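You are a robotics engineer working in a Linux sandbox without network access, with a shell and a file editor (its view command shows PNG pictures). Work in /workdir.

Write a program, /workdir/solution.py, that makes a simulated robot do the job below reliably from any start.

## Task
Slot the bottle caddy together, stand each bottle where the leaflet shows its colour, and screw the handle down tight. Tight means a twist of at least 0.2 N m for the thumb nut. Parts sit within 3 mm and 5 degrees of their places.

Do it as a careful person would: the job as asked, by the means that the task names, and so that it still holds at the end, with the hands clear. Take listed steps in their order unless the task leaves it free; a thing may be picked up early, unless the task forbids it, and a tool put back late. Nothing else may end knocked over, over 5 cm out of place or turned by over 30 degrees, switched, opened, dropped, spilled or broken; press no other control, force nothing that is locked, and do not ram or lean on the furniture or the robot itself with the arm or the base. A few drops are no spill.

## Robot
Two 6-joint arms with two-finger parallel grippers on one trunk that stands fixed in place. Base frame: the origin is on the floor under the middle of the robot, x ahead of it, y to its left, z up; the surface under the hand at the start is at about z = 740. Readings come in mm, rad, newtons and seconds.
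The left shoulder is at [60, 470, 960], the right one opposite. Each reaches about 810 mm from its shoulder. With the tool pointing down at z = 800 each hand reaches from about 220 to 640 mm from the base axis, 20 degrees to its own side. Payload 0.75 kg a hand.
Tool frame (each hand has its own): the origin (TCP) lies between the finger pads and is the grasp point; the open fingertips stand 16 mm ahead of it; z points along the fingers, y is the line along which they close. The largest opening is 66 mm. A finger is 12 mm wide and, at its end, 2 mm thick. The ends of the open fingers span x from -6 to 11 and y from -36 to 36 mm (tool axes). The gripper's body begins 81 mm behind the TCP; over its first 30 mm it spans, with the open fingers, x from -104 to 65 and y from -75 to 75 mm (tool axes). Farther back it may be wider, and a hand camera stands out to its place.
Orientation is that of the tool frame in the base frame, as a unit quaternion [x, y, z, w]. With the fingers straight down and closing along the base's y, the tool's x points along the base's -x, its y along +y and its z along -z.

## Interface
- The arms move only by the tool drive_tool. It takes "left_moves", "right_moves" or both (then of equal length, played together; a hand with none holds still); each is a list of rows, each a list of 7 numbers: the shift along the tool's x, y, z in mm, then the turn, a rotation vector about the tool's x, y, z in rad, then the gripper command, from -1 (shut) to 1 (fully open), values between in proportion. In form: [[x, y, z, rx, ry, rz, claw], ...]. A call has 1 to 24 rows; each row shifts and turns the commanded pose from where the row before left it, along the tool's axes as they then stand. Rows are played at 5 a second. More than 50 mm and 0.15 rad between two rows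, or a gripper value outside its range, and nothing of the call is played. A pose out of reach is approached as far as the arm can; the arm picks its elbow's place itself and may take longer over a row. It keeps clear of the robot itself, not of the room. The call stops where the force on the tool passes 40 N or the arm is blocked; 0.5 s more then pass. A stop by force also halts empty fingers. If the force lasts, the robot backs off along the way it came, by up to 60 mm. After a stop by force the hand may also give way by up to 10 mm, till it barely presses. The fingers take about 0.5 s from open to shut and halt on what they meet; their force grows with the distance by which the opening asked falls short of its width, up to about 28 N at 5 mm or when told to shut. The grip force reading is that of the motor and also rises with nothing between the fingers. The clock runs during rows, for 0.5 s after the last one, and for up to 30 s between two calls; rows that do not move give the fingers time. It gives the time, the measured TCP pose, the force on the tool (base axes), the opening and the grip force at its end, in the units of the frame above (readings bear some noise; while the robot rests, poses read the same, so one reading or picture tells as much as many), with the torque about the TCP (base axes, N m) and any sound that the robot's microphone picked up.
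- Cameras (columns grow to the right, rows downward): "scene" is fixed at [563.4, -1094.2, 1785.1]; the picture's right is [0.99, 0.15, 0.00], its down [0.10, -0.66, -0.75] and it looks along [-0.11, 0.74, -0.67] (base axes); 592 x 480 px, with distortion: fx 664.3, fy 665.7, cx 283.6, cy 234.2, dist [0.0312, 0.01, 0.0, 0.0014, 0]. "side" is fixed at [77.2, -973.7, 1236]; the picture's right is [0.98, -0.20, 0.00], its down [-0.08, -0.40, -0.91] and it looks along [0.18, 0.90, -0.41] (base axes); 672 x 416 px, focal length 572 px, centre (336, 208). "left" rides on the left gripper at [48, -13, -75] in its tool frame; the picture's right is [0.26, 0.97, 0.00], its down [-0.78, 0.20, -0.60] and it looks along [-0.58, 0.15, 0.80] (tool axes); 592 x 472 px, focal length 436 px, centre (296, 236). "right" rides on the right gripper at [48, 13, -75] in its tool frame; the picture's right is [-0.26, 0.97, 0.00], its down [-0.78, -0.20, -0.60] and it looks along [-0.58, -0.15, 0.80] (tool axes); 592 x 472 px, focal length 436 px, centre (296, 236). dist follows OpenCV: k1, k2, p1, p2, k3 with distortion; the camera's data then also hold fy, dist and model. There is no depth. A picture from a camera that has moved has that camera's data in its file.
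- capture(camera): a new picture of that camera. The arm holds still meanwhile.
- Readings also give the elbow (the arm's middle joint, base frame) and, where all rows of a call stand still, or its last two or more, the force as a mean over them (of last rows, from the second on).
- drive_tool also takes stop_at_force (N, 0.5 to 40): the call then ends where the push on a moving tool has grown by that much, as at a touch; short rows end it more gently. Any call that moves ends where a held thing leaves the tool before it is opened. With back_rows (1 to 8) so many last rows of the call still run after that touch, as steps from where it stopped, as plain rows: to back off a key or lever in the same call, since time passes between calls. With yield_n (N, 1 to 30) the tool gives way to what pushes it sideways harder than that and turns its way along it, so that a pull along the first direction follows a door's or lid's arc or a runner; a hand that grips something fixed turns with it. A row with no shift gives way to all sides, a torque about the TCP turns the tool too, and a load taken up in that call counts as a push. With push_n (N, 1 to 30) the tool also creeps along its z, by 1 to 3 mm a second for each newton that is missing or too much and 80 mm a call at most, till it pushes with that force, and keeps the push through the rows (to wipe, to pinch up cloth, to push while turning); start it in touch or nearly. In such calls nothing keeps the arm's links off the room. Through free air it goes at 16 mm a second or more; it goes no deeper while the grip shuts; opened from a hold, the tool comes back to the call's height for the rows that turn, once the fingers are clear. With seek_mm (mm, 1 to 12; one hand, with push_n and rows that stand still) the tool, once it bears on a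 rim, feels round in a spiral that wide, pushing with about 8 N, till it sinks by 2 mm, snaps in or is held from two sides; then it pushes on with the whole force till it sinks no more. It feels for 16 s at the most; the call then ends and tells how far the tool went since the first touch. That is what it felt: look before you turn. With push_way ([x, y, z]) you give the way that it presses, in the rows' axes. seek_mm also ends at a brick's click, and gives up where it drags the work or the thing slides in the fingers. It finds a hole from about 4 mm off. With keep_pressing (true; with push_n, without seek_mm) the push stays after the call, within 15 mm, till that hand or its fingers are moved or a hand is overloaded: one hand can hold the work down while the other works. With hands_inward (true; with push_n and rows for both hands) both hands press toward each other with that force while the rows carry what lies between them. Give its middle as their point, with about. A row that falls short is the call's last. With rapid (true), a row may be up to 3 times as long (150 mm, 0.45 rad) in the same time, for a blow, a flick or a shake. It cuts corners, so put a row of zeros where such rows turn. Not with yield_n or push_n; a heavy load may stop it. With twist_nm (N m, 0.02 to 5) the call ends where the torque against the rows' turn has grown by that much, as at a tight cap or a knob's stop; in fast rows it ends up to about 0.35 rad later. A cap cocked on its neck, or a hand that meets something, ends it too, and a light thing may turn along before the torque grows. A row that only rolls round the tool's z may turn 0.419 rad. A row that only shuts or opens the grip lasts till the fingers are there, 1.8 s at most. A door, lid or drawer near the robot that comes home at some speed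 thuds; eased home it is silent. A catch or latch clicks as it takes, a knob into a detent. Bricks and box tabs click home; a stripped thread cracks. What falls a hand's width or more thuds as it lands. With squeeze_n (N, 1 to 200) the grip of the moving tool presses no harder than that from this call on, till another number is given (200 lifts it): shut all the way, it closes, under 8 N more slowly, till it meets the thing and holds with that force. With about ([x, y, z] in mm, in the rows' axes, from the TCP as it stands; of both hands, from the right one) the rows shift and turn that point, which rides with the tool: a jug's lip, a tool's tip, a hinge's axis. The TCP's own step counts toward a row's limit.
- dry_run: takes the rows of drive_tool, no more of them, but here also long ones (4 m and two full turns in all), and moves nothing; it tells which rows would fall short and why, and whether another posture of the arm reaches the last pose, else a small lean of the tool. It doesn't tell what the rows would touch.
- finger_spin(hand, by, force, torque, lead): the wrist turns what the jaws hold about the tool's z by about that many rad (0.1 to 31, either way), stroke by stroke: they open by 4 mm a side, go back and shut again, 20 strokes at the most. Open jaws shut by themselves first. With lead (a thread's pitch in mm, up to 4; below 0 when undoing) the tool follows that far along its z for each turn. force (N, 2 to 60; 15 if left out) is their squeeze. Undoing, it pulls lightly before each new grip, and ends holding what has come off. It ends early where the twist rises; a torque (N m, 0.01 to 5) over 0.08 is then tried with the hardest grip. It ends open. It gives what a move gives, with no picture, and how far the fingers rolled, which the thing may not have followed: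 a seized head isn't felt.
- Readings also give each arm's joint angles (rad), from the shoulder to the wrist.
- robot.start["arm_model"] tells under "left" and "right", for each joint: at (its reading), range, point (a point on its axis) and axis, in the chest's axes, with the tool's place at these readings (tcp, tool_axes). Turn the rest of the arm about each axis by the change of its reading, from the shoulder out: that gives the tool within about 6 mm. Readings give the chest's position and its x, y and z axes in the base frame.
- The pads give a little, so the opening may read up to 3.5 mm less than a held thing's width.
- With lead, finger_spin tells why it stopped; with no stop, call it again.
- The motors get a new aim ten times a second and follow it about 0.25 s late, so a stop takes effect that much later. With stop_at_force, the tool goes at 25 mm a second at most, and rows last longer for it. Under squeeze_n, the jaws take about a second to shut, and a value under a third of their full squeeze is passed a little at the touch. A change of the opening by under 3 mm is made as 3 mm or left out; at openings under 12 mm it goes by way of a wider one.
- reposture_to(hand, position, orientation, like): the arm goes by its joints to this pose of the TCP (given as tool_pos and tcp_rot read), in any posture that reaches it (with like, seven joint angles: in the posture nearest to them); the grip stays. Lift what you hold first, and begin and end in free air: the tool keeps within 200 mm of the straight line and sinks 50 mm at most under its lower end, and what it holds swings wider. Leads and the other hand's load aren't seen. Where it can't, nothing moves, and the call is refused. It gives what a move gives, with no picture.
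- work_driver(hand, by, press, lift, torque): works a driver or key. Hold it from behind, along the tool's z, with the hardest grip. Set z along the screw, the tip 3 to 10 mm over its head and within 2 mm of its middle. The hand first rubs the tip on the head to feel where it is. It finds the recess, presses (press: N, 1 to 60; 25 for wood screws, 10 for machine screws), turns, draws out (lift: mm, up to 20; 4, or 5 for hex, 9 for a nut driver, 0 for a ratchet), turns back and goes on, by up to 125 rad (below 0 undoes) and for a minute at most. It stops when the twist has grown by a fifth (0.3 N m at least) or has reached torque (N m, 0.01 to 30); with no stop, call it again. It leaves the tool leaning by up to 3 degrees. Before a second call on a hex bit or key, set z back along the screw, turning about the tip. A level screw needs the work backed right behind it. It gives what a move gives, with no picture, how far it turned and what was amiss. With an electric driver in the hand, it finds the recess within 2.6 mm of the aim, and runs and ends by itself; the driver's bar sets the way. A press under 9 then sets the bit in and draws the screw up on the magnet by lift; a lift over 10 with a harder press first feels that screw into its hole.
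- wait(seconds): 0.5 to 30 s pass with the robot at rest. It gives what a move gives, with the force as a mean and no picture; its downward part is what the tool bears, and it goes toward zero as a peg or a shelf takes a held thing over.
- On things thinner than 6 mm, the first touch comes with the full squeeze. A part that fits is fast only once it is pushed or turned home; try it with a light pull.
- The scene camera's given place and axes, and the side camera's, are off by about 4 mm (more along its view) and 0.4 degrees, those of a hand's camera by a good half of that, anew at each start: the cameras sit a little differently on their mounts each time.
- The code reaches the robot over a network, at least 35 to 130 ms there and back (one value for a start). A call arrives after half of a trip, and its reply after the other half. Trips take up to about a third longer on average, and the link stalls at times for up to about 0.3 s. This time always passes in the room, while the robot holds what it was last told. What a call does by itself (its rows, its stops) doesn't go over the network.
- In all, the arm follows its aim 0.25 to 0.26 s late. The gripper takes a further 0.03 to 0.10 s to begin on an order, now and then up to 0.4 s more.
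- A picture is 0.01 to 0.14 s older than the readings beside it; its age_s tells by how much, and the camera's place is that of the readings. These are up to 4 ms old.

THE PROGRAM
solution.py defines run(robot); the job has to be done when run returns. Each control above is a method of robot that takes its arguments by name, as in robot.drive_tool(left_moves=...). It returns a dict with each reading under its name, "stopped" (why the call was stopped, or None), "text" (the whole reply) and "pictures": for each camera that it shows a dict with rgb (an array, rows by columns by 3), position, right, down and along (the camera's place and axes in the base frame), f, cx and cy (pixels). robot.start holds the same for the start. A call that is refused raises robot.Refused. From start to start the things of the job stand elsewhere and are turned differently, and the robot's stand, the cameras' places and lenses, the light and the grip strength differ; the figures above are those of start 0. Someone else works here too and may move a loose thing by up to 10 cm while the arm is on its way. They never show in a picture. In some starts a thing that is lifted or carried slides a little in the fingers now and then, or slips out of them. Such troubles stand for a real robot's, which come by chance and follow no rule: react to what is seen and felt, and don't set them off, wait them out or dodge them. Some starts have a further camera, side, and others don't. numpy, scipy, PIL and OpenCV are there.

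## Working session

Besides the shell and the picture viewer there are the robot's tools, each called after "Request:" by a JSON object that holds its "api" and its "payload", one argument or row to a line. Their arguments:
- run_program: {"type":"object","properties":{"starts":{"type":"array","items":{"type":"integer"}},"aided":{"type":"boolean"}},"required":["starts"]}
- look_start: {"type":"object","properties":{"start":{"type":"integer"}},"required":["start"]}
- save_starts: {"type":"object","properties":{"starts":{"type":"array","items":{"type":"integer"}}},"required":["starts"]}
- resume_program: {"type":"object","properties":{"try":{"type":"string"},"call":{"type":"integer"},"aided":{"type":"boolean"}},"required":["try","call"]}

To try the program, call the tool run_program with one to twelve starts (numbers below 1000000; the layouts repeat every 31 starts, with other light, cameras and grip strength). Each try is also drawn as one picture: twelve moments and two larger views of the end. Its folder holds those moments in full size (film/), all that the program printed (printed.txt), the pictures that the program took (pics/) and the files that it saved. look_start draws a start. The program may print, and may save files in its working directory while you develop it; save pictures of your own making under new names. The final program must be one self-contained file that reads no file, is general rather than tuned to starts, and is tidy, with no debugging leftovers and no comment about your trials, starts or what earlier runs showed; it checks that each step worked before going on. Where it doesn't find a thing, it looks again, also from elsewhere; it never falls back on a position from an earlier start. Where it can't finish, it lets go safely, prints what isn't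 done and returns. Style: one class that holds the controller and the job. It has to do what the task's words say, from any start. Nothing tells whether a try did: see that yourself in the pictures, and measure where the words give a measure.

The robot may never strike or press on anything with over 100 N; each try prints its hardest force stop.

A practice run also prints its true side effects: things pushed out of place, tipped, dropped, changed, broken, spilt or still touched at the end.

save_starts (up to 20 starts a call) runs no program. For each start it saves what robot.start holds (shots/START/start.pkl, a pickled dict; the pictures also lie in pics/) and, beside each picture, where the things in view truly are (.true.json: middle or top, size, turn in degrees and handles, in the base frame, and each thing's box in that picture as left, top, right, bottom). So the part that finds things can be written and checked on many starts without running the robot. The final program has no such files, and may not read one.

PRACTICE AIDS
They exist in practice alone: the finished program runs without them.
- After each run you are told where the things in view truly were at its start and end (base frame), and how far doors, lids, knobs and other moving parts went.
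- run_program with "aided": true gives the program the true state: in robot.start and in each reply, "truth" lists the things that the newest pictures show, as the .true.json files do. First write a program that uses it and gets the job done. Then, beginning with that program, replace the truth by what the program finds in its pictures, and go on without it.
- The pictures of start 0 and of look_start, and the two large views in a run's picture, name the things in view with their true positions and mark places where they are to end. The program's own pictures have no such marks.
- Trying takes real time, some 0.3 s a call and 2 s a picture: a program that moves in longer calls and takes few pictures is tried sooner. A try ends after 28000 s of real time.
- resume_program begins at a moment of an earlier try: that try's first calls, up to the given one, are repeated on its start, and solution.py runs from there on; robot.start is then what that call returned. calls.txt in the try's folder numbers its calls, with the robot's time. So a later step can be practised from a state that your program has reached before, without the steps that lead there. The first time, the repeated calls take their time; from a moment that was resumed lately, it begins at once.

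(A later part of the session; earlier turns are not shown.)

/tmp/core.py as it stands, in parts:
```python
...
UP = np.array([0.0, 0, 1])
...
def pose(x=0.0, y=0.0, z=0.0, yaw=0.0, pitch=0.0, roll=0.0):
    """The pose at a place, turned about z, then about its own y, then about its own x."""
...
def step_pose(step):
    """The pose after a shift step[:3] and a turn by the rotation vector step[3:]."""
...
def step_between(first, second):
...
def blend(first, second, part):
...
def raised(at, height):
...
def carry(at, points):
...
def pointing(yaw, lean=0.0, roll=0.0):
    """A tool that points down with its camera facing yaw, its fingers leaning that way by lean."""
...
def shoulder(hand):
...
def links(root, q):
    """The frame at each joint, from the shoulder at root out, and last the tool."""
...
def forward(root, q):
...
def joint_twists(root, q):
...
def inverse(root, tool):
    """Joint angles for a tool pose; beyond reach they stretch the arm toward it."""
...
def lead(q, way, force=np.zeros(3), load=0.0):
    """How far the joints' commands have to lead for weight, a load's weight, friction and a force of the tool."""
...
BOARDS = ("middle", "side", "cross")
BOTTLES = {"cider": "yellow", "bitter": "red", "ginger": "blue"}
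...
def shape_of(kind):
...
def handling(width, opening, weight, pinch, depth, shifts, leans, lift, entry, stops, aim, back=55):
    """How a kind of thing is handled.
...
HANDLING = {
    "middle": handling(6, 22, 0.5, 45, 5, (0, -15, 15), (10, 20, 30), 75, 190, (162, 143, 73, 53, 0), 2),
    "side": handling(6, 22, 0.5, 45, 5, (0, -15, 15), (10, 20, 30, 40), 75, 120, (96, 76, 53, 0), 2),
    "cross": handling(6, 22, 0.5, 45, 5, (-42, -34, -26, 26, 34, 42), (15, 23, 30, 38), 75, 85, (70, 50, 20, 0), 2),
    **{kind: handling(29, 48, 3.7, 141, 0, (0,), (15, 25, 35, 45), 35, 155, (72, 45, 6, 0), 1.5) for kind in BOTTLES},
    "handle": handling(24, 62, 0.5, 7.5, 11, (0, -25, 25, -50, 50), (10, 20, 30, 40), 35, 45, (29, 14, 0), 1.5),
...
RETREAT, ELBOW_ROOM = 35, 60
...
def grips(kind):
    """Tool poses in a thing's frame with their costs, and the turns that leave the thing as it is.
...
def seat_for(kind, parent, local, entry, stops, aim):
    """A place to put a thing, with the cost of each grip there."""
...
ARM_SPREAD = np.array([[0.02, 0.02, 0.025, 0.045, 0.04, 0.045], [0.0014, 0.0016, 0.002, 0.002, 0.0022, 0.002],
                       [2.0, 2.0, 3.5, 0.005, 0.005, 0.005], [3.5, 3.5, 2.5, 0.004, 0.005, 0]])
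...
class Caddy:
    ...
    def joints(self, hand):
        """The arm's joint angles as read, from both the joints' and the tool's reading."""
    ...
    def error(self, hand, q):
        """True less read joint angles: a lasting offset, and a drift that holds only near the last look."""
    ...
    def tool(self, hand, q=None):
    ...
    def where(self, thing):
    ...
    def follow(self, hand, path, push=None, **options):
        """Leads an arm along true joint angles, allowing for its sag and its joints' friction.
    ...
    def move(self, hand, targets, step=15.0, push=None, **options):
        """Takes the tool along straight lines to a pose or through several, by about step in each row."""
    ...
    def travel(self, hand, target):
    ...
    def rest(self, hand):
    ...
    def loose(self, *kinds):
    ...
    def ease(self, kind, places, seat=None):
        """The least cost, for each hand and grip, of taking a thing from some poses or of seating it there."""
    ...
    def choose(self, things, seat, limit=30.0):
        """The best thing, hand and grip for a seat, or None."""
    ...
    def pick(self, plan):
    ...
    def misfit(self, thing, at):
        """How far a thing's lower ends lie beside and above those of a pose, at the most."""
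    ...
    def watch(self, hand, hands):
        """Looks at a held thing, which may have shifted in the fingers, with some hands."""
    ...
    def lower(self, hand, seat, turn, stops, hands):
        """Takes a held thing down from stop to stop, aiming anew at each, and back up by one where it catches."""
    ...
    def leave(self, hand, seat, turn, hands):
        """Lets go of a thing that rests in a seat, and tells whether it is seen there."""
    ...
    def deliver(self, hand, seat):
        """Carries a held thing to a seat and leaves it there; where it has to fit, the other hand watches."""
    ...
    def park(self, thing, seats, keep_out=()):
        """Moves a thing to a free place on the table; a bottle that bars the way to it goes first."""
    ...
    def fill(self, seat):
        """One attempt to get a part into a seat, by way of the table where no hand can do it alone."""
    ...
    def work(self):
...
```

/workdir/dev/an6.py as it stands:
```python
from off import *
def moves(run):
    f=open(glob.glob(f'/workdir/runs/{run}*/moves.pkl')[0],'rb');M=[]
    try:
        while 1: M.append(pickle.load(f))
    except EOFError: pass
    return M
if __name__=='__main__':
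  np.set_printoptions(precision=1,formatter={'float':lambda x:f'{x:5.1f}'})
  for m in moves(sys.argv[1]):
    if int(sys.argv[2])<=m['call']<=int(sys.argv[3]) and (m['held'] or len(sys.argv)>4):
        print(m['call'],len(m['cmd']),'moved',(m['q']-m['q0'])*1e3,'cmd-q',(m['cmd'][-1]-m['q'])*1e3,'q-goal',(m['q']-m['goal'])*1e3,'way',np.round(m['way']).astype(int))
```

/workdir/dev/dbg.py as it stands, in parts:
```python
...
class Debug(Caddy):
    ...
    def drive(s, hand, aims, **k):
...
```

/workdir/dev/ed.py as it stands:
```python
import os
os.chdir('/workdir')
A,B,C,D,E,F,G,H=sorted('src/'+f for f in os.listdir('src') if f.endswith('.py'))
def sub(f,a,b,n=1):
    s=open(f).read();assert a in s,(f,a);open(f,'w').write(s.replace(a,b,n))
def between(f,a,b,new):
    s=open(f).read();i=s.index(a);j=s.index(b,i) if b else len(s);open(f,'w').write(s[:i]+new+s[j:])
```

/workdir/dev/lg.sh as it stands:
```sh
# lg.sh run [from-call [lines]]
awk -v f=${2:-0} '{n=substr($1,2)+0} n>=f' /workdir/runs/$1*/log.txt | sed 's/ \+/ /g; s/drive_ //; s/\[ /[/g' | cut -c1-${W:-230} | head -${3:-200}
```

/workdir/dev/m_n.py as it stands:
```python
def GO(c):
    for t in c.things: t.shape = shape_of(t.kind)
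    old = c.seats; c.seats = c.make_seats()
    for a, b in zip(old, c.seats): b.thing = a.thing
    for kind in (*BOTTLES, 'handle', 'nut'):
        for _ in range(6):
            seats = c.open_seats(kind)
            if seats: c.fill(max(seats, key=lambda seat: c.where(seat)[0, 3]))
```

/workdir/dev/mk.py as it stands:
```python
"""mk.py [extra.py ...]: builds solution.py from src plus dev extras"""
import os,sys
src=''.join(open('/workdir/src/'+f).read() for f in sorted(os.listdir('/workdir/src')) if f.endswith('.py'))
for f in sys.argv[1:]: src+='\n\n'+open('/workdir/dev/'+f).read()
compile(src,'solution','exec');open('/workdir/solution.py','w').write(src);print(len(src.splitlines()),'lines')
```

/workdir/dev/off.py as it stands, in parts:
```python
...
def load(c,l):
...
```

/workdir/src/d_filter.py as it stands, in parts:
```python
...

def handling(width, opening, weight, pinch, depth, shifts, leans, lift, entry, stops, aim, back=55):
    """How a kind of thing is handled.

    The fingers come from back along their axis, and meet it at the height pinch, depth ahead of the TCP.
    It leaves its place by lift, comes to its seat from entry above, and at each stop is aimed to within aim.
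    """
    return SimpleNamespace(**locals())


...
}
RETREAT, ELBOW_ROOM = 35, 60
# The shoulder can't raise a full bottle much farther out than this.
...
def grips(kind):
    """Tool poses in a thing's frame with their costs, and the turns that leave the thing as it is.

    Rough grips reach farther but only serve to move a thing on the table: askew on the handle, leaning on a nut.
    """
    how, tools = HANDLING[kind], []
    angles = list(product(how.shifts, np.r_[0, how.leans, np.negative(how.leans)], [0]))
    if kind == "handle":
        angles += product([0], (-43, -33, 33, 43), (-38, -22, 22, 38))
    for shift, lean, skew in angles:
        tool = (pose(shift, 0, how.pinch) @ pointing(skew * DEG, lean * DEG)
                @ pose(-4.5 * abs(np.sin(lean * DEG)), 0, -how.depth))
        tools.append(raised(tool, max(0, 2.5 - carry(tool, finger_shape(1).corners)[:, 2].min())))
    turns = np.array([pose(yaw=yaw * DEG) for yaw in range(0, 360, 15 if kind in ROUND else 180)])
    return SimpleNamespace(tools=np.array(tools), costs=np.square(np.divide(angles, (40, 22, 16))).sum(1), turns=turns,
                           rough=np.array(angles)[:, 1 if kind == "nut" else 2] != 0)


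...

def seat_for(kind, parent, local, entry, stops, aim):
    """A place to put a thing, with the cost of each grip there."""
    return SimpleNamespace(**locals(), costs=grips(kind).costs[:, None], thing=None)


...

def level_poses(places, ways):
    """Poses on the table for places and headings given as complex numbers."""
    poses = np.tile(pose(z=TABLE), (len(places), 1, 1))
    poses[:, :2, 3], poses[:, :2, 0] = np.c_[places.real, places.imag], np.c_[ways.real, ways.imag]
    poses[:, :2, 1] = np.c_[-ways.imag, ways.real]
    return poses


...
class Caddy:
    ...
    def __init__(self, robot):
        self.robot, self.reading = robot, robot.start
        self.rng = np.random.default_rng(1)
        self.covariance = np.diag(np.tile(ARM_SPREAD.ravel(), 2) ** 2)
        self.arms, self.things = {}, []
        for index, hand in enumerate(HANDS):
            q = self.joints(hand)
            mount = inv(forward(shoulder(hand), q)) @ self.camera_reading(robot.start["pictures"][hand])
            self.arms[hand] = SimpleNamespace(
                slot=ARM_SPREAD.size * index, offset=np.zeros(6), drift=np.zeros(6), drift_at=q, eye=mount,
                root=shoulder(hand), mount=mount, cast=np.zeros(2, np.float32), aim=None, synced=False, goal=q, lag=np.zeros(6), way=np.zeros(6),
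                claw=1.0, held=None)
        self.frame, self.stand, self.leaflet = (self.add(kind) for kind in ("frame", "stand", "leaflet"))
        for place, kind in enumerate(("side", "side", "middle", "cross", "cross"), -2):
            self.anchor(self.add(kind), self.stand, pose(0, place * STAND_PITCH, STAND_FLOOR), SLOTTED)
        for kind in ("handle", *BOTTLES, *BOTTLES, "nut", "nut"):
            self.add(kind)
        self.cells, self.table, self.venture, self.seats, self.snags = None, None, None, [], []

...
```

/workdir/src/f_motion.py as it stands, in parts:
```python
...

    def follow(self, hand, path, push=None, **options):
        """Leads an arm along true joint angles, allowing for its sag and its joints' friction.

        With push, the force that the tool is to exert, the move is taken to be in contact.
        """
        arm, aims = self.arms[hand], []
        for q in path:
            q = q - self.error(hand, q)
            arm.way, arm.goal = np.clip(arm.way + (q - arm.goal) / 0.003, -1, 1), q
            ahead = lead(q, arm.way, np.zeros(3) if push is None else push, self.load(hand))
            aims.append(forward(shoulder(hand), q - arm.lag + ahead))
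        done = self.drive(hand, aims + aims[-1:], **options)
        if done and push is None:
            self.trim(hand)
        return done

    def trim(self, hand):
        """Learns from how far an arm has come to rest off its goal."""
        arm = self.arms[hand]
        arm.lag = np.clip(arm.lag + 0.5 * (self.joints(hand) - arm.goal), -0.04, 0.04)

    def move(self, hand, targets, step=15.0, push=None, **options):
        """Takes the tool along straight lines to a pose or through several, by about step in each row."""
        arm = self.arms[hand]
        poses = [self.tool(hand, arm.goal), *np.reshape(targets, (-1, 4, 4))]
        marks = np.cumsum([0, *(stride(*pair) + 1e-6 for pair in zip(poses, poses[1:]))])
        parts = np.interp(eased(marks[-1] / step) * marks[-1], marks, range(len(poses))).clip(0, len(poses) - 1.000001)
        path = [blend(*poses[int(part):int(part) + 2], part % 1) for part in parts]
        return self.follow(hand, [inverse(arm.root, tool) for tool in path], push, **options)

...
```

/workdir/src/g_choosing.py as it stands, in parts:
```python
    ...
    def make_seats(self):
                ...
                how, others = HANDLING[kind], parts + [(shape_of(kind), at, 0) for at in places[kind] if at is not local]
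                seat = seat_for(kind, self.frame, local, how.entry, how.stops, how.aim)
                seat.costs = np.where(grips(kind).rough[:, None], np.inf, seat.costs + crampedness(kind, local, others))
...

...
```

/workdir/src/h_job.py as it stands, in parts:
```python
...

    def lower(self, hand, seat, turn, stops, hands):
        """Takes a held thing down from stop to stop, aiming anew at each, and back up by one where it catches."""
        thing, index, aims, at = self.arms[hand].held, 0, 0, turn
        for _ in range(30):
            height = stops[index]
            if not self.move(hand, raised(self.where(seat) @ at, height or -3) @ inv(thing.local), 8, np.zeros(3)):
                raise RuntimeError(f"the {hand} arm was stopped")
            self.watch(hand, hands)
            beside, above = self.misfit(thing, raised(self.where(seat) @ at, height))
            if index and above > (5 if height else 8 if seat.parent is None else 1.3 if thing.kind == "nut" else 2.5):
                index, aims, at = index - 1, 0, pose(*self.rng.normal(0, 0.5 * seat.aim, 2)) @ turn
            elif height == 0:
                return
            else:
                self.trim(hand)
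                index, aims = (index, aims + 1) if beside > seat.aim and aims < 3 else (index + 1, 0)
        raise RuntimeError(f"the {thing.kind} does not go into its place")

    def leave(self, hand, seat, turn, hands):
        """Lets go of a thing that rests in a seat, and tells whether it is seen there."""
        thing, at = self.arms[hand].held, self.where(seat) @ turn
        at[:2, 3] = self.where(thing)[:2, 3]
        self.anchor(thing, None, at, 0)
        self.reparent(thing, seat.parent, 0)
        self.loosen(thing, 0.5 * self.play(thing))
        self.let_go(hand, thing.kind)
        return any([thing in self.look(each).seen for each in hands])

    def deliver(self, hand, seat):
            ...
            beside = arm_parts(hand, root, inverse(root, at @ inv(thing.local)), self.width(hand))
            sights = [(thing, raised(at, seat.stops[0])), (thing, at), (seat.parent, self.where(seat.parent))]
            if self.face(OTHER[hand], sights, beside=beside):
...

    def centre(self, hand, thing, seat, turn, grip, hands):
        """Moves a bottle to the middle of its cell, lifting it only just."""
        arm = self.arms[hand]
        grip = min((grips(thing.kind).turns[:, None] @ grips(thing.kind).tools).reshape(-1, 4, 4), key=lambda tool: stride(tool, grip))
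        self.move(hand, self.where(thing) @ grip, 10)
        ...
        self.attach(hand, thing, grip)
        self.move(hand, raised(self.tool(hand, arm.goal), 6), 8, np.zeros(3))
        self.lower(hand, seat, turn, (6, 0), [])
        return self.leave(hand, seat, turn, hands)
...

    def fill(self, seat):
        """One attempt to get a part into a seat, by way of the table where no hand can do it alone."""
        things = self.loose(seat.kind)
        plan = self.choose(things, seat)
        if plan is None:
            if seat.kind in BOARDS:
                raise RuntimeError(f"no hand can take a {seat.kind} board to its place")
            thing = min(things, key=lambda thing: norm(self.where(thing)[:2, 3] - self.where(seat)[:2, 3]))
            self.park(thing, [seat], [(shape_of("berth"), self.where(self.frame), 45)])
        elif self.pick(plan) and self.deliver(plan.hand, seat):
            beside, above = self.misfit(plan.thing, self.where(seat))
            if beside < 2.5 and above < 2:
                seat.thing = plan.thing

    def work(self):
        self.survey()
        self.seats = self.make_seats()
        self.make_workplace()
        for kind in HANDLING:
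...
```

Request:
{"api": "run_program", "payload": {
  "starts": [2]
}}

```text
start 2: the program ran to its end; ended at 130 s after 119 calls; force stops 0; side effects: none; picture: runs/022_start2/film.png
truly, at the start (base frame, mm): caddy frame middle [479.0, 170.0, 834.0], turned -59.0 degrees; side board middle [286.0, 471.0, 779.0], turned -81.0 degrees; side board middle [323.0, 477.0, 779.0], turned -81.0 degrees; middle board middle [361.0, 483.0, 779.0], turned -81.0 degrees; cross board middle [398.0, 489.0, 779.0], turned -81.0 degrees; cross board middle [436.0, 495.0, 779.0], turned -81.0 degrees; bitter stubby bottle middle [277.0, -155.0, 812.0], turned -8.0 degrees; bitter stubby bottle middle [395.0, -239.0, 812.0], turned -18.0 degrees; cider stubby bottle middle [607.0, -273.0, 812.0], turned -109.0 degrees; cider stubby bottle middle [310.0, -7.0, 812.0], turned 5.0 degrees; ginger stubby bottle middle [505.0, -194.0, 812.0], turned 7.0 degrees; ginger stubby bottle middle [590.0, -32.0, 812.0], turned 40.0 degrees; handle bar middle [503.0, 506.0, 747.0], turned -92.0 degrees; thumb nut middle [234.0, 403.0, 747.0], turned 140.0 degrees; thumb nut middle [415.0, -143.0, 747.0], turned -121.0 degrees; board stand middle [361.0, 483.0, 751.0], turned -81.0 degrees
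truly, at the end (base frame, mm): caddy frame middle [479.0, 170.0, 834.0], turned -59.0 degrees; side board middle [286.0, 471.0, 779.0], turned -81.0 degrees; side board middle [323.0, 477.0, 779.0], turned -81.0 degrees; middle board middle [361.0, 483.0, 779.0], turned -81.0 degrees; cross board middle [398.0, 489.0, 779.0], turned -81.0 degrees; cross board middle [436.0, 495.0, 779.0], turned -81.0 degrees; bitter stubby bottle middle [277.0, -155.0, 812.0], turned -8.0 degrees; bitter stubby bottle middle [395.0, -239.0, 812.0], turned -18.0 degrees; cider stubby bottle middle [607.0, -273.0, 812.0], turned -109.0 degrees; cider stubby bottle middle [310.0, -7.0, 812.0], turned 5.0 degrees; ginger stubby bottle middle [505.0, -194.0, 812.0], turned 7.0 degrees; ginger stubby bottle middle [590.0, -32.0, 812.0], turned 40.0 degrees; handle bar middle [503.0, 506.0, 747.0], turned -92.0 degrees; thumb nut middle [234.0, 403.0, 747.0], turned 140.0 degrees; thumb nut middle [415.0, -143.0, 747.0], turned -121.0 degrees
calls 119 looks 0 cpu 0
```

```bash
cd /workdir/dev; cat > /tmp/s.py <<'EOF'
from off import *
np.set_printoptions(precision=1,formatter={'float':lambda x:f'{x:5.1f}'})
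O=pickle.load(open('/workdir/runs/022_start2/steps.pkl','rb'));q0=O[0][2];c0=inverse(shoulder('left'),O[0][1]);print(q0*10)
for k in range(4):
    S=O[3+28*k:31+28*k];print('axis',k)
    for j in ([5],[0,3,5],[1,2,4],[0,3,5])[k]:
        print(j,'cmd',np.array([(inverse(shoulder('left'),o[1])-c0)[j] for o in S[::2]])*1e3);print(j,'q  ',np.array([(o[2]-q0)[j] for o in S[::2]])*1e3)
    if k==0: print('all q6',np.array([(o[2]-q0)[5] for o in S])*1e3)
    if k==2: print('all q3',np.array([(o[2]-q0)[2] for o in S])*1e3)
EOF
./py /tmp/s.py
```

```text
[ -9.9   1.7  15.9   1.2  11.1  -4.3]
axis 0
5 cmd [  1.5   4.5   7.5  10.5  13.5  16.5  19.5  19.5  16.5  13.5  10.5   7.5   4.5   1.5]
5 q   [  0.0   0.5   0.5   2.8   2.8   2.5   9.3  18.8  18.8  14.3  14.3   7.5   0.6   0.6]
all q6 [  0.0   0.5   0.5   0.5   0.5   2.8   2.8   2.8   2.8   2.5   2.5   4.6   9.3  18.4  18.8  18.8  18.8  14.3  14.3  14.3  14.3  11.4   7.5   7.5   0.6   0.6   0.6   0.6]
axis 1
0 cmd [  0.7   2.1   3.4   4.8   6.2   7.6   9.0   9.0   7.6   6.2   4.8   3.4   2.1   0.7]
0 q   [ -1.8  -1.8   0.5   0.4   0.4   0.4   2.9   6.8   6.6   6.6   6.4   5.5   5.6   3.7]
3 cmd [ -1.7  -5.2  -8.7 -12.2 -15.8 -19.3 -22.8 -22.8 -19.3 -15.8 -12.2  -8.7  -5.2  -1.7]
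3 q   [  1.6   1.6  -8.9  -9.0  -8.7  -8.7 -20.7 -22.3 -22.7 -17.2 -15.9 -10.4  -9.9  -1.6]
5 cmd [  1.4   4.3   7.1  10.0  12.9  15.8  18.7  18.7  15.8  12.9  10.0   7.1   4.3   1.4]
5 q   [  0.6   0.6   4.4   4.3   4.3   4.3   7.8  12.6  12.5  13.1  12.8  12.0  12.0  -2.3]
axis 2
1 cmd [ -1.1  -3.2  -5.4  -7.5  -9.7 -11.8 -14.0 -14.0 -11.8  -9.7  -7.5  -5.4  -3.2  -1.1]
1 q   [  6.3   6.2   6.1   6.8   6.2   6.2   5.1   5.4   5.4   5.4   5.4   5.4   5.4   5.3]
2 cmd [  1.9   5.7   9.5  13.3  17.0  20.8  24.5  24.5  20.8  17.0  13.3   9.5   5.7   1.9]
2 q   [ -0.5  -0.5  -0.2   1.5   8.1  12.3  17.1  17.6  17.6  17.6  17.6  13.8  13.8   8.5]
4 cmd [ -0.8  -2.3  -3.8  -5.3  -6.9  -8.4  -9.9  -9.9  -8.4  -6.9  -5.3  -3.8  -2.3  -0.8]
4 q   [-10.8 -11.1 -10.9 -10.3 -12.6 -12.4 -15.5 -17.2 -17.2 -17.2 -17.2 -17.2 -17.2 -13.6]
all q3 [ -0.5  -0.5  -0.5  -0.5  -0.2   1.5   1.5   5.1   8.1  10.2  12.3  12.3  17.1  17.6  17.6  17.5  17.6  17.6  17.6  17.6  17.6  13.8  13.8  13.8  13.8  10.8   8.5   5.4]
axis 3
0 cmd [  0.9   2.8   4.6   6.4   8.3  10.1  12.0  12.0  10.1   8.3   6.4   4.6   2.8   0.9]
0 q   [ -3.3  -2.0   1.1   1.1   5.3   6.8   8.5   8.5   8.5   8.5   8.5   6.2   6.2   2.8]
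3 cmd [ -0.3  -0.9  -1.5  -2.0  -2.6  -3.2  -3.8  -3.8  -3.2  -2.6  -2.0  -1.5  -0.9  -0.3]
3 q   [  2.3   2.3   2.5   2.5   0.7   0.6   0.4   0.4   0.4   0.4   0.4   0.4   0.4  -0.2]
5 cmd [  1.0   2.9   4.9   6.9   8.8  10.8  12.8  12.8  10.8   8.8   6.9   4.9   2.9   1.0]
5 q   [ -9.2  -8.8  -5.8  -5.8  -0.8   1.0   2.9   2.9   2.9   2.9   2.9   0.8   0.9  -2.2]
```

```bash
cd /workdir/dev; cat > an7.py <<'EOF'
from an6 import *
np.set_printoptions(precision=2)
R=[]
for run in ('018_start2','018_start4','020_start2','021_start2','016_start4','017_start2'):
    try: M=moves(run)
    except IndexError: continue
    for m in M:
        if not m['ok'] or isinstance(m['push'],str) or len(m['cmd'])<5 or (m['push'] is not None and (m['held'] not in BOTTLES or m['F'][2]>2.5)): continue
        q=m['q'];fr=links(np.eye(4),q);J=joint_twists(np.eye(4),q)
        def tau(p,first): t=J.T@np.r_[UP,np.cross(p,UP)]/1000;t[first:]=0;return t
        w=HANDLING[m['held']].weight if m['held'] else 0;p=fr[5][:3,3]
        own=4*tau(carry(fr[1],[0,0,150]),2)+6*tau(carry(fr[2],[0,0,180]),3)+8*tau(carry(fr[5],[0,0,-130]),5)
        R.append((run,m['hand'],(m['cmd'][-1]-q)*1e3,m['way'],(q-m['q0'])*1e3,own,w*tau(p,6),lead(q,m['way'],load=w)*1e3,w))
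E,W,MV,O,L,LD,WT=[np.array([r[k] for r in R]) for k in range(2,9)];G=np.array([r[0][-1]+r[1] for r in R])
for j in range(6):
    s=(np.abs(W[:,j])>.99)&(MV[:,j]*W[:,j]>15);X=np.c_[O[:,j],L[:,j],W[:,j],W[:,j]*np.abs(O[:,j]+L[:,j])]
    b=np.linalg.lstsq(X[s],E[s,j],rcond=None)[0];r=E[:,j]-X@b
    print(j,s.sum(),'old rms',np.sqrt(np.mean((E-LD)[s,j]**2)).round(1),'new',r[s].std().round(1),b,'own',O[s,j].mean().round(2),{g:(r[s&(G==g)&(W[:,j]>0)].mean().round(1),r[s&(G==g)&(W[:,j]<0)].mean().round(1)) for g in sorted(set(G))})
EOF
./py an7.py
```

```text
0 198 old rms 4.2 new 4.1 [0.   0.   2.29 0.  ] own 0.0 {'2left': (1.7, 1.7), '2right': (-0.4, -1.3), '4left': (0.0, 0.1), '4right': (-0.5, 0.5)}
1 370 old rms 5.1 new 4.4 [3.21 5.29 1.3  2.  ] own -5.32 {'2left': (-0.4, -1.1), '2right': (0.7, 1.5), '4left': (1.6, 1.9), '4right': (0.5, 0.6)}
2 366 old rms 7.5 new 6.9 [ 1.98  1.46  7.46 -0.24] own -3.36 {'2left': (2.4, 1.8), '2right': (-3.0, -0.9), '4left': (-2.1, -3.0), '4right': (-1.2, -3.2)}
3 254 old rms 5.9 new 4.5 [25.18 11.07  1.86  2.61] own -0.0 {'2left': (-2.2, -1.9), '2right': (0.2, 1.0), '4left': (0.7, -1.8), '4right': (0.3, -0.1)}
4 389 old rms 6.9 new 5.3 [17.72 14.7   2.79  1.33] own -0.09 {'2left': (-2.9, -2.6), '2right': (1.3, 1.0), '4left': (0.8, 0.5), '4right': (1.9, -0.4)}
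5 303 old rms 6.3 new 6.2 [0.   0.   3.17 0.  ] own 0.0 {'2left': (2.2, 2.0), '2right': (-1.4, -0.3), '4left': (0.2, -1.8), '4right': (-0.1, 1.0)}
```

```bash
cd /workdir/dev; cat >> an7.py <<'EOF'
Q=[]
for j in range(6):
    s=(np.abs(W[:,j])>.99)&(MV[:,j]*W[:,j]>15);X=np.c_[O[:,j],L[:,j],W[:,j],W[:,j]*np.abs(O[:,j]+L[:,j])]
    b=np.linalg.lstsq(X[s],E[s,j],rcond=None)[0];r=np.where(s,E[:,j]-X@b,np.nan);Q.append(r);out=[]
    for lag in (1,2,4,8):
        P=np.vstack([np.c_[r[G==g][:-lag],r[G==g][lag:]] for g in set(G)]);P=P[~np.isnan(P).any(1)];out.append(np.corrcoef(P.T)[0,1])
    big=np.abs(MV).max(1)
    print(j,np.array(out),'by move size',[np.nanstd(r[(big>a)&(big<=c)]).round(1) for a,c in((0,80),(80,200),(200,600),(600,9000))])
Q=np.array(Q).T;Q=Q[~np.isnan(Q).any(1)];print(len(Q));print(np.corrcoef(Q.T))
EOF
./py an7.py | tail -13
```

```text
0 [ 0.13 -0.08  0.1  -0.08] by move size [nan, 1.6, 3.0, 4.5]
1 [ 0.27  0.18 -0.01  0.17] by move size [3.5, 4.2, 4.1, 4.8]
2 [0.26 0.23 0.06 0.2 ] by move size [6.1, 6.6, 6.7, 7.3]
3 [ 0.19  0.13  0.05 -0.13] by move size [5.0, 6.8, 3.8, 3.5]
4 [0.24 0.23 0.15 0.18] by move size [5.3, 5.3, 5.1, 5.3]
5 [0.26 0.14 0.07 0.02] by move size [7.4, 8.1, 4.5, 5.8]
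164
[[ 1.    0.04  0.02 -0.4  -0.15  0.7 ]
 [ 0.04  1.   -0.74 -0.11  0.31  0.14]
 [ 0.02 -0.74  1.   -0.11 -0.73 -0.01]
 [-0.4  -0.11 -0.11  1.    0.3  -0.66]
 [-0.15  0.31 -0.73  0.3   1.   -0.18]
 [ 0.7   0.14 -0.01 -0.66 -0.18  1.  ]]
numpy/lib/_nanfunctions_impl.py:2015: RuntimeWarning: Degrees of freedom <= 0 for slice.
  var = nanvar(a, axis=axis, dtype=dtype, out=out, ddof=ddof,
```

```bash
cd /workdir/dev; cat > m_q.py <<'EOF'
def MAIN(c):
    h = 'left'; c.rest('right'); a = c.arms[h]; out = []; rng = np.random.default_rng(0)
    base = pose(330, 100, 1020) @ pointing(-0.6, 0.3); c.travel(h, base)
    for k in range(24):
        target = pose(*rng.uniform(-40, 40, 3)) @ base @ step_pose(np.r_[0, 0, 0, rng.uniform(-.1, .1, 3)])
        n = (2, 4, 12)[k % 3]; first = a.aim; c.drive(h, [blend(first, target, (i + 1) / n) for i in range(n)]); seq = [c.joints(h)]
        for i in range(4):
            if i < 3: c.drive(h, [a.aim] * (1, 1, 8)[i])
            else: c.reading = c.robot.wait(seconds=2)
            seq.append(c.joints(h))
        out.append((n, inverse(shoulder(h), first), inverse(shoulder(h), a.aim), np.array(seq)))
    pickle.dump(out, open('steps.pkl', 'wb'))
EOF
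python mk.py dbg.py m_q.py
```

```text
1899 lines
```

Request:
{"api": "run_program", "payload": {
  "starts": [2]
}}

```text
start 2: the program ran to its end; ended at 212 s after 124 calls; force stops 0; side effects: none; picture: runs/023_start2/film.png
truly, at the start (base frame, mm): caddy frame middle [479.0, 170.0, 834.0], turned -59.0 degrees; side board middle [286.0, 471.0, 779.0], turned -81.0 degrees; side board middle [323.0, 477.0, 779.0], turned -81.0 degrees; middle board middle [361.0, 483.0, 779.0], turned -81.0 degrees; cross board middle [398.0, 489.0, 779.0], turned -81.0 degrees; cross board middle [436.0, 495.0, 779.0], turned -81.0 degrees; bitter stubby bottle middle [277.0, -155.0, 812.0], turned -8.0 degrees; bitter stubby bottle middle [395.0, -239.0, 812.0], turned -18.0 degrees; cider stubby bottle middle [607.0, -273.0, 812.0], turned -109.0 degrees; cider stubby bottle middle [310.0, -7.0, 812.0], turned 5.0 degrees; ginger stubby bottle middle [505.0, -194.0, 812.0], turned 7.0 degrees; ginger stubby bottle middle [590.0, -32.0, 812.0], turned 40.0 degrees; handle bar middle [503.0, 506.0, 747.0], turned -92.0 degrees; thumb nut middle [234.0, 403.0, 747.0], turned 140.0 degrees; thumb nut middle [415.0, -143.0, 747.0], turned -121.0 degrees; board stand middle [361.0, 483.0, 751.0], turned -81.0 degrees
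truly, at the end (base frame, mm): caddy frame middle [479.0, 170.0, 834.0], turned -59.0 degrees; side board middle [286.0, 471.0, 779.0], turned -81.0 degrees; side board middle [323.0, 477.0, 779.0], turned -81.0 degrees; middle board middle [361.0, 483.0, 779.0], turned -81.0 degrees; cross board middle [398.0, 489.0, 779.0], turned -81.0 degrees; cross board middle [436.0, 495.0, 779.0], turned -81.0 degrees; bitter stubby bottle middle [277.0, -155.0, 812.0], turned -8.0 degrees; bitter stubby bottle middle [395.0, -239.0, 812.0], turned -18.0 degrees; cider stubby bottle middle [607.0, -273.0, 812.0], turned -109.0 degrees; cider stubby bottle middle [310.0, -7.0, 812.0], turned 5.0 degrees; ginger stubby bottle middle [505.0, -194.0, 812.0], turned 7.0 degrees; ginger stubby bottle middle [590.0, -32.0, 812.0], turned 40.0 degrees; handle bar middle [503.0, 506.0, 747.0], turned -92.0 degrees; thumb nut middle [234.0, 403.0, 747.0], turned 140.0 degrees; thumb nut middle [415.0, -143.0, 747.0], turned -121.0 degrees
calls 124 looks 0 cpu 1
```

```bash
cd /workdir/dev; cat > /tmp/s.py <<'EOF'
from off import *
np.set_printoptions(precision=1,formatter={'float':lambda x:f'{x:5.1f}'})
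O=pickle.load(open('/workdir/runs/023_start2/steps.pkl','rb'))
for n,a,b,S in O[:15]:
    r=(b-S-lead(b,np.sign(b-a)))*1e3
    print(n,'dir',np.sign(b-a).astype(int)[[0,2,5]],'q1',r[:,0],'q3',r[:,2],'q6',r[:,5])
for n0 in (2,4,12):
  print(n0,np.array([(b-S-lead(b,np.sign(b-a)))*1e3 for n,a,b,S in O if n==n0]).std(0)[[0,1,3]].ravel())
EOF
./py /tmp/s.py
```

```text
2 dir [-1 -1  1] q1 [ -1.7  -1.7  -1.7  -1.7  -1.7] q3 [-10.4  -8.1  -8.1  -8.1  -8.1] q6 [ -1.6  -2.9  -2.9  -2.9  -2.9]
4 dir [1 1 1] q1 [ -1.6  -1.5  -1.5  -1.5  -1.5] q3 [ -5.7  -6.9  -6.9  -6.9  -6.9] q6 [ -2.1  -2.3  -2.3  -2.3  -2.3]
12 dir [-1 -1 -1] q1 [ -1.6  -1.7  -1.7  -1.7  -1.7] q3 [ -3.6  -2.3  -2.3  -2.3  -2.3] q6 [  4.8   4.8   4.8   4.8   4.8]
2 dir [-1  1 -1] q1 [  2.1   1.9   1.9   1.9   1.9] q3 [ 17.7  14.4  14.4  14.4  14.4] q6 [  1.3   1.5   1.5   1.5   1.5]
4 dir [ 1 -1  1] q1 [  1.5   1.5   1.5   1.5   1.4] q3 [ -7.1  -3.8  -3.8  -3.8  -3.8] q6 [  0.1  -0.7  -0.7  -0.7  -0.7]
12 dir [-1  1 -1] q1 [ -1.7  -0.9  -0.9  -0.9  -0.9] q3 [  4.2   1.2   1.2   1.2   1.2] q6 [ -1.6   0.2   0.2   0.2   0.2]
2 dir [-1 -1 -1] q1 [ -4.9  -5.2  -5.2  -5.2  -5.2] q3 [-17.9 -13.6 -13.6 -13.6 -13.6] q6 [ -1.9  -1.5  -1.5  -1.5  -1.5]
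4 dir [-1  1  1] q1 [ -3.9  -3.5  -3.5  -3.5  -3.5] q3 [  0.1  -0.1  -0.1  -0.1  -0.1] q6 [ -0.8  -0.9  -0.9  -0.9  -0.9]
12 dir [-1 -1 -1] q1 [ -1.7  -1.8  -1.8  -1.8  -1.8] q3 [  3.6   3.7   3.7   3.7   3.7] q6 [ -3.2  -3.2  -3.2  -3.2  -3.2]
2 dir [-1 -1 -1] q1 [  2.8   2.9   2.9   2.9   2.9] q3 [  7.8   9.9   9.9   9.9   9.9] q6 [  1.9   1.9   1.9   1.9   1.9]
4 dir [1 1 1] q1 [  1.8   1.8   1.8   1.8   1.8] q3 [ 10.2   8.7   8.7   8.7   8.7] q6 [  2.2   1.7   1.7   1.7   1.7]
12 dir [1 1 1] q1 [ -2.5  -2.3  -2.3  -2.3  -2.3] q3 [  2.2   2.0   2.0   2.0   2.0] q6 [ -6.6  -6.5  -6.5  -6.5  -6.5]
2 dir [ 1 -1  1] q1 [ -0.7  -0.8  -0.8  -0.8  -0.8] q3 [  2.2   2.4   2.4   2.4   2.4] q6 [  2.1   1.9   1.9   1.9   1.9]
4 dir [ 1 -1  1] q1 [ -0.7  -1.1  -1.1  -1.1  -1.1] q3 [ -7.5  -6.0  -6.0  -6.0  -6.0] q6 [ -5.0  -5.3  -5.3  -5.3  -5.3]
12 dir [-1  1 -1] q1 [ -2.4  -2.3  -2.3  -2.3  -2.3] q3 [ -4.9  -7.1  -7.1  -7.1  -7.1] q6 [ -1.0  -1.1  -1.1  -1.1  -1.1]
2 [  3.6   8.4  12.0   3.1   8.5   2.7   3.4   8.2  10.7   2.3   6.5   3.5   3.4   8.2  10.7   2.3   6.5   3.5]
4 [  2.8   3.9   6.8   3.6   5.3   3.7   2.7   4.0   5.8   2.7   4.5   3.7   2.7   4.0   5.8   2.7   4.4   3.7]
12 [  1.8   2.3   3.1   3.1   3.6   3.6   1.6   2.8   3.4   2.7   3.6   3.7   1.6   2.8   3.4   2.7   3.6   3.7]
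```

```bash
cd /workdir/dev; cat > m_q.py <<'EOF'
TAILS = ((4,), (2, 1, .5), (2, 1, .5, .3, .2, .1), (2, 1) + (.5,) * 8, (1.5,) * 6)
def MAIN(c):
    h = 'left'; c.rest('right'); a = c.arms[h]; out = []; rng = np.random.default_rng(0)
    base = pose(330, 100, 1020) @ pointing(-0.6, 0.3); c.travel(h, base)
    for k in range(100):
        way = (-1) ** k; tail = TAILS[k // 2 % 5]
        target = pose(*way * (np.array([14, 8, -14]) + rng.uniform(-3, 3, 3))) @ base @ step_pose(np.r_[0, 0, 0, way * rng.uniform(.01, .02, 3)])
        first = a.aim; L = norm((target - first)[:3, 3]); rest = L - sum(tail); n = int(rest / 8) + 1
        marks = np.cumsum([rest / n] * n + list(tail)) / L
        c.drive(h, [blend(first, target, m) for m in marks] + [target])
        out.append((k // 2 % 5, way, inverse(shoulder(h), first), inverse(shoulder(h), a.aim), c.joints(h)))
    pickle.dump(out, open('steps.pkl', 'wb'))
EOF
python mk.py dbg.py m_q.py
```

```text
1899 lines
```

Request:
{"api": "run_program", "payload": {
  "starts": [2]
}}

```text
start 2: the program ran to its end; ended at 301 s after 104 calls; force stops 0; side effects: none; picture: runs/024_start2/film.png
truly, at the start (base frame, mm): caddy frame middle [479.0, 170.0, 834.0], turned -59.0 degrees; side board middle [286.0, 471.0, 779.0], turned -81.0 degrees; side board middle [323.0, 477.0, 779.0], turned -81.0 degrees; middle board middle [361.0, 483.0, 779.0], turned -81.0 degrees; cross board middle [398.0, 489.0, 779.0], turned -81.0 degrees; cross board middle [436.0, 495.0, 779.0], turned -81.0 degrees; bitter stubby bottle middle [277.0, -155.0, 812.0], turned -8.0 degrees; bitter stubby bottle middle [395.0, -239.0, 812.0], turned -18.0 degrees; cider stubby bottle middle [607.0, -273.0, 812.0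], turned -109.0 degrees; cider stubby bottle middle [310.0, -7.0, 812.0], turned 5.0 degrees; ginger stubby bottle middle [505.0, -194.0, 812.0], turned 7.0 degrees; ginger stubby bottle middle [590.0, -32.0, 812.0], turned 40.0 degrees; handle bar middle [503.0, 506.0, 747.0], turned -92.0 degrees; thumb nut middle [234.0, 403.0, 747.0], turned 140.0 degrees; thumb nut middle [415.0, -143.0, 747.0], turned -121.0 degrees; board stand middle [361.0, 483.0, 751.0], turned -81.0 degrees
truly, at the end (base frame, mm): caddy frame middle [479.0, 170.0, 834.0], turned -59.0 degrees; side board middle [286.0, 471.0, 779.0], turned -81.0 degrees; side board middle [323.0, 477.0, 779.0], turned -81.0 degrees; middle board middle [361.0, 483.0, 779.0], turned -81.0 degrees; cross board middle [398.0, 489.0, 779.0], turned -81.0 degrees; cross board middle [436.0, 495.0, 779.0], turned -81.0 degrees; bitter stubby bottle middle [277.0, -155.0, 812.0], turned -8.0 degrees; bitter stubby bottle middle [395.0, -239.0, 812.0], turned -18.0 degrees; cider stubby bottle middle [607.0, -273.0, 812.0], turned -109.0 degrees; cider stubby bottle middle [310.0, -7.0, 812.0], turned 5.0 degrees; ginger stubby bottle middle [505.0, -194.0, 812.0], turned 7.0 degrees; ginger stubby bottle middle [590.0, -32.0, 812.0], turned 40.0 degrees; handle bar middle [503.0, 506.0, 747.0], turned -92.0 degrees; thumb nut middle [234.0, 403.0, 747.0], turned 140.0 degrees; thumb nut middle [415.0, -143.0, 747.0], turned -121.0 degrees
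calls 104 looks 0 cpu 1
```

```bash
cd /workdir/dev; cat > /tmp/s.py <<'EOF'
from off import *
np.set_printoptions(precision=1,formatter={'float':lambda x:f'{x:5.1f}'})
O=pickle.load(open(sorted(glob.glob('/workdir/runs/*/steps.pkl'))[-1],'rb'))[2:]
print((O[0][3]-O[0][2])*1e3)
for t in range(5):
    res=[];car=[];means=[]
    for w in (1,-1):
        r=np.array([(b-q)*1e3 for k,way,a,b,q in O if k==t and way==w]);res.append(r-r.mean(0));means.append(r.mean(0))
        r=np.array([np.r_[(forward(np.eye(4),b)-forward(np.eye(4),q))[:3,3],step_between(forward(np.eye(4),b),forward(np.eye(4),q))[3:]*1e3] for k,way,a,b,q in O if k==t and way==w]);car.append(r-r.mean(0))
    print(t,'joint sd',np.vstack(res).std(0),'cart',np.vstack(car).std(0),'fric',(means[0]-means[1])/2)
EOF
./py /tmp/s.py
```

```text
[104.0  38.4  28.5 -73.5 -58.7 145.1]
0 joint sd [  1.8   4.1   4.6   2.4   4.6   3.0] cart [  0.6   0.5   1.5   2.3   4.0   2.3] fric [  3.4  11.2   6.2  -4.7  -3.2   5.4]
1 joint sd [  1.6   3.0   3.1   2.1   2.4   3.3] cart [  0.6   0.6   1.0   1.8   2.8   2.9] fric [  4.1  10.6   5.8  -4.9  -2.7   5.7]
2 joint sd [  2.3   2.6   2.9   3.1   2.7   4.0] cart [  0.6   0.5   1.3   2.6   2.6   1.8] fric [  3.6  10.5   4.4  -4.6  -1.8   6.3]
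3 joint sd [  2.2   2.9   3.4   4.1   3.4   4.3] cart [  0.4   0.5   1.1   3.0   3.3   2.4] fric [  3.6  10.9   6.3  -3.3  -3.6   4.2]
4 joint sd [  2.3   2.7   3.0   2.6   2.9   4.9] cart [  0.8   0.6   1.0   2.2   2.8   2.7] fric [  3.6   9.6   8.1  -4.0  -4.5   5.5]
```

```bash
cd /workdir/dev; cat > /tmp/e.py <<'EOF'
from ed import *
between(D,"def handling(","RETREAT, ELBOW_ROOM",'''def handling(width, opening, weight, pinch, depth, shifts, leans, lift, entry, stops, back=55):
    """How a kind of thing is handled.

    The fingers come from back along their axis, and meet it at the height pinch, depth ahead of the TCP.
    It leaves its place by lift, and comes to its seat from entry above. Each stop on the way down has a
    height and the error that is allowed there: sideways, but in height at the last.
    """
    return SimpleNamespace(**locals())


HANDLING = {
    "middle": handling(6, 22, 0.5, 45, 5, (0, -15, 15), (10, 20, 30), 75, 190, {162: 3, 143: 3, 73: 2, 53: 4, 0: 2.5}),
    "side": handling(6, 22, 0.5, 45, 5, (0, -15, 15), (10, 20, 30, 40), 75, 120, {96: 3, 76: 2, 53: 4, 0: 2.5}),
    "cross": handling(6, 22, 0.5, 45, 5, (-42, -34, -26, 26, 34, 42), (15, 23, 30, 38), 75, 85,
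                      {70: 2, 50: 2.5, 20: 4, 0: 2.5}),
    **{kind: handling(29, 48, 3.7, 141, 0, (0,), (15, 25, 33, 45), 35, 155, {72: 3.5, 35: 4, 7: 1.6, 0: 2.5})
       for kind in BOTTLES},
    "handle": handling(24, 62, 0.5, 7.5, 11, (0, -25, 25, -50, 50), (10, 20, 30, 40), 35, 45, {29: 1.5, 14: 4, 0: 2.5}),
    "nut": handling(26, 48, 0.4, 9.5, 9.5, (0,), (15, 30, 45), 35, 30, {7: 0.8, 0: 1.3}),
    "frame": handling(12, 44, 0, 125, 0, (0,), (10, 20, 30, 40), 0, 0, {}, 105),
}
''')
sub(D,"Rough grips reach farther but only serve to move a thing on the table: askew on the handle, leaning on a nut.","Rough grips reach farther but only serve to move a thing on the table: those askew, or leaning too far.")
sub(D,'''rough=np.array(angles)[:, 1 if kind == "nut" else 2] != 0)''','''rough=(np.abs(angles) > (np.inf, 0 if kind == "nut" else 40, 0)).any(1))''')
between(D,"def seat_for(","def level_poses",'''def seat_for(kind, parent, local, entry, stops):
    """A place to put a thing, with the cost of each grip there."""
    return SimpleNamespace(**locals(), costs=grips(kind).costs[:, None], thing=None)


def spot_for(kind, parent, local):
    """A place outside the caddy to put a thing."""
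    return seat_for(kind, parent, local, HANDLING[kind].lift, {24: 1.5, 6: 4, 0: 3} if kind in BOARDS else {12: 8, 0: 8})


''')
sub(G,"seat_for(kind, self.frame, local, how.entry, how.stops, how.aim)","seat_for(kind, self.frame, local, how.entry, how.stops)")
between(D,"            self.arms[hand] = SimpleNamespace(","        self.frame, self.stand, self.leaflet",'''            self.arms[hand] = SimpleNamespace(
                slot=ARM_SPREAD.size * index, offset=np.zeros(6), drift=np.zeros(6), drift_at=q, eye=mount,
                root=shoulder(hand), mount=mount, cast=np.zeros(2, np.float32), aim=None, synced=False, came_from=q,
                goal=q, lag=np.zeros(6), stick=np.zeros(6), way=np.zeros(6), claw=1.0, held=None)
''')
between(F,"    def follow(","    def move(",'''    def follow(self, hand, path, push=None, **options):
        """Leads an arm along true joint angles, allowing for its sag and its joints' friction.

        With push, the force that the tool is to exert, the move is taken to be in contact.
        """
        arm, aims = self.arms[hand], []
        arm.came_from = self.joints(hand)
        for q in path:
            q = q - self.error(hand, q)
            arm.way, arm.goal = np.clip(arm.way + (q - arm.goal) / 0.003, -1, 1), q
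            ahead = lead(q, arm.way, np.zeros(3) if push is None else push, self.load(hand))
            aims.append(forward(shoulder(hand), q + ahead + arm.way * arm.stick - arm.lag))
        done = self.drive(hand, aims + aims[-1:], **options)
        if done and push is None:
            self.trim(hand)
        return done

    def trim(self, hand):
        """Learns the sag and the friction of the joints that were being pulled along when an arm came to rest."""
        arm, q = self.arms[hand], self.joints(hand)
        pulled = (np.abs(arm.way) > 0.9) & (((q - arm.came_from) * arm.way > 0.003) | ((arm.goal - q) * arm.way > 0))
        change = (q - arm.goal) * pulled * (0.45 if np.abs(q - arm.came_from).max() < 0.4 else 0.2)
        arm.lag = np.clip(arm.lag + 0.6 * change, -0.04, 0.04)
        arm.stick = np.clip(arm.stick - 0.4 * change * arm.way, -0.008, 0.012)
        arm.goal = q

''')
between(H,"    def lower(","    def leave(",'''    def lower(self, hand, seat, turn, stops, hands):
        """Takes a held thing down from stop to stop, and back up by one where it catches.

        Each stop is come to from above, also to aim anew, as the joints' friction is then always the same.
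        """
        thing, index, aims, at = self.arms[hand].held, 0, 0, turn
        for _ in range(30):
            height, allowed = stops[index]
            path = [raised(self.where(seat) @ at, height or -3) @ inv(thing.local)]
            if height and (self.tool(hand) - path[0])[2, 3] < 5:
                path.insert(0, raised(path[0], 10))
            if not self.move(hand, path, 7, np.zeros(3)):
                raise RuntimeError(f"the {hand} arm was stopped")
            self.watch(hand, hands)
            beside, above = self.misfit(thing, raised(self.where(seat) @ at, height))
            if index and above > (5.5 if height else allowed):
                index, aims = index - 1, 0
                at = pose(*self.rng.normal(0, 0.3 * stops[index][1], 2)) @ turn
            elif height == 0:
                return
            else:
                self.trim(hand)
                index, aims = (index, aims + 1) if beside > allowed and aims < 4 else (index + 1, 0)
        raise RuntimeError(f"the {thing.kind} does not go into its place")

''')
sub(D,"return SimpleNamespace(**locals(), costs=grips(kind).costs[:, None], thing=None)","return SimpleNamespace(kind=kind, parent=parent, local=local, entry=entry, stops=list(stops.items()),\n                           costs=grips(kind).costs[:, None], thing=None)")
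sub(H,"raised(at, seat.stops[0]))","raised(at, seat.stops[0][0]))")
sub(H,'''        self.move(hand, raised(self.tool(hand, arm.goal), 6), 8, np.zeros(3))
        self.lower(hand, seat, turn, (6, 0), [])''','''        self.lower(hand, seat, turn, seat.stops[-2:], [])''')
sub(H,'''lifting it only just."""
        arm = self.arms[hand]
''','''lifting it only just."""
''')
between(H,"    def fill(","    def work(",'''    def fill(self, seat):
        """One attempt to get a part into a seat, by way of the table where that is much easier."""
        things = self.loose(seat.kind)
        plan = self.choose(things, seat)
        if seat.kind not in BOARDS:
            thing = plan.thing if plan else min(things, key=lambda thing: norm((self.where(thing) - self.where(seat))[:2, 3]))
            least = self.ease(seat.kind, self.where(seat), seat).min()
            if plan is None or (plan.cost > least + 11 and not thing.home):
                self.park(thing, [seat], [(shape_of("berth"), self.where(self.frame), 45)])
                return
        if plan is None:
            raise RuntimeError(f"no hand can take a {seat.kind} board to its place")
        if self.pick(plan) and self.deliver(plan.hand, seat):
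            beside, above = self.misfit(plan.thing, self.where(seat))
            if beside < 2.5 and above < 2:
                seat.thing = plan.thing

''')
sub('dev/m_n.py',"    old = c.seats;","    for a in c.arms.values(): a.stick = np.zeros(6)\n    for t in c.things: t.home = None\n    old = c.seats;")
EOF
./py /tmp/e.py; cat > brief.sh <<'EOF'
W=150 bash /workdir/dev/lg.sh $1 ${2:-0} 9000 | grep -v "look#" | grep -v "\] [lr] .* w [0-9.]* $" | grep -v -- "-> True" | awk '/misfit/{printf "%s ", $0; next} {print ""; print}' | sed 's/\[[0-9]*\] misfit [a-z]* //g; s/ tilt /t/g' | grep -v '^$' | cut -c1-700 | head -${3:-300}
EOF
python res.py 018_start2 270_fill m_n.py
```

```text
1916 lines
resume 018_start2 call 270
```

Request:
{"api": "resume_program", "payload": {
  "try": "018_start2",
  "call": 270
}}

```text
start 2: the program ran to its end; ended at 1040 s after 387 calls; force stops 0; side effects: hb caddy thumb nut is still touched; picture: runs/025_start2/film.png
truly, at the start (base frame, mm): caddy frame middle [479.0, 170.0, 834.0], turned -59.0 degrees; side board middle [286.0, 471.0, 779.0], turned -81.0 degrees; side board middle [323.0, 477.0, 779.0], turned -81.0 degrees; middle board middle [361.0, 483.0, 779.0], turned -81.0 degrees; cross board middle [398.0, 489.0, 779.0], turned -81.0 degrees; cross board middle [436.0, 495.0, 779.0], turned -81.0 degrees; bitter stubby bottle middle [277.0, -155.0, 812.0], turned -8.0 degrees; bitter stubby bottle middle [395.0, -239.0, 812.0], turned -18.0 degrees; cider stubby bottle middle [607.0, -273.0, 812.0], turned -109.0 degrees; cider stubby bottle middle [310.0, -7.0, 812.0], turned 5.0 degrees; ginger stubby bottle middle [505.0, -194.0, 812.0], turned 7.0 degrees; ginger stubby bottle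 middle [590.0, -32.0, 812.0], turned 40.0 degrees; handle bar middle [503.0, 506.0, 747.0], turned -92.0 degrees; thumb nut middle [234.0, 403.0, 747.0], turned 140.0 degrees; thumb nut middle [415.0, -143.0, 747.0], turned -121.0 degrees; board stand middle [361.0, 483.0, 751.0], turned -81.0 degrees
truly, at the end (base frame, mm): caddy frame middle [321.0, 45.0, 834.0], turned -88.0 degrees; side board middle [253.0, 42.0, 783.0], turned -88.0 degrees; side board middle [390.0, 46.0, 783.0], turned -88.0 degrees; middle board middle [322.0, 44.0, 783.0], turned -88.0 degrees; cross board middle [321.0, 77.0, 783.0], turned 2.0 degrees; cross board middle [323.0, 11.0, 783.0], turned 2.0 degrees; bitter stubby bottle middle [359.0, -22.0, 824.0], turned 41.0 degrees; bitter stubby bottle middle [286.0, 112.0, 824.0], turned 59.0 degrees; cider stubby bottle middle [289.0, 42.0, 824.0], turned -76.0 degrees; cider stubby bottle middle [356.0, 45.0, 824.0], turned 21.0 degrees; ginger stubby bottle middle [291.0, -24.0, 824.0], turned 114.0 degrees; ginger stubby bottle middle [355.0, 112.0, 824.0], turned -2.0 degrees; handle bar middle [321.0, 44.0, 912.0], turned -88.0 degrees; thumb nut middle [234.0, 403.0, 747.0], turned 140.0 degrees; thumb nut middle [325.0, -70.0, 934.0], turned -103.0 degrees
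fill:1795/deliver:1700/lower:1677 RuntimeError('the nut does not go into its place')
calls 657 looks 191 cpu 85
```

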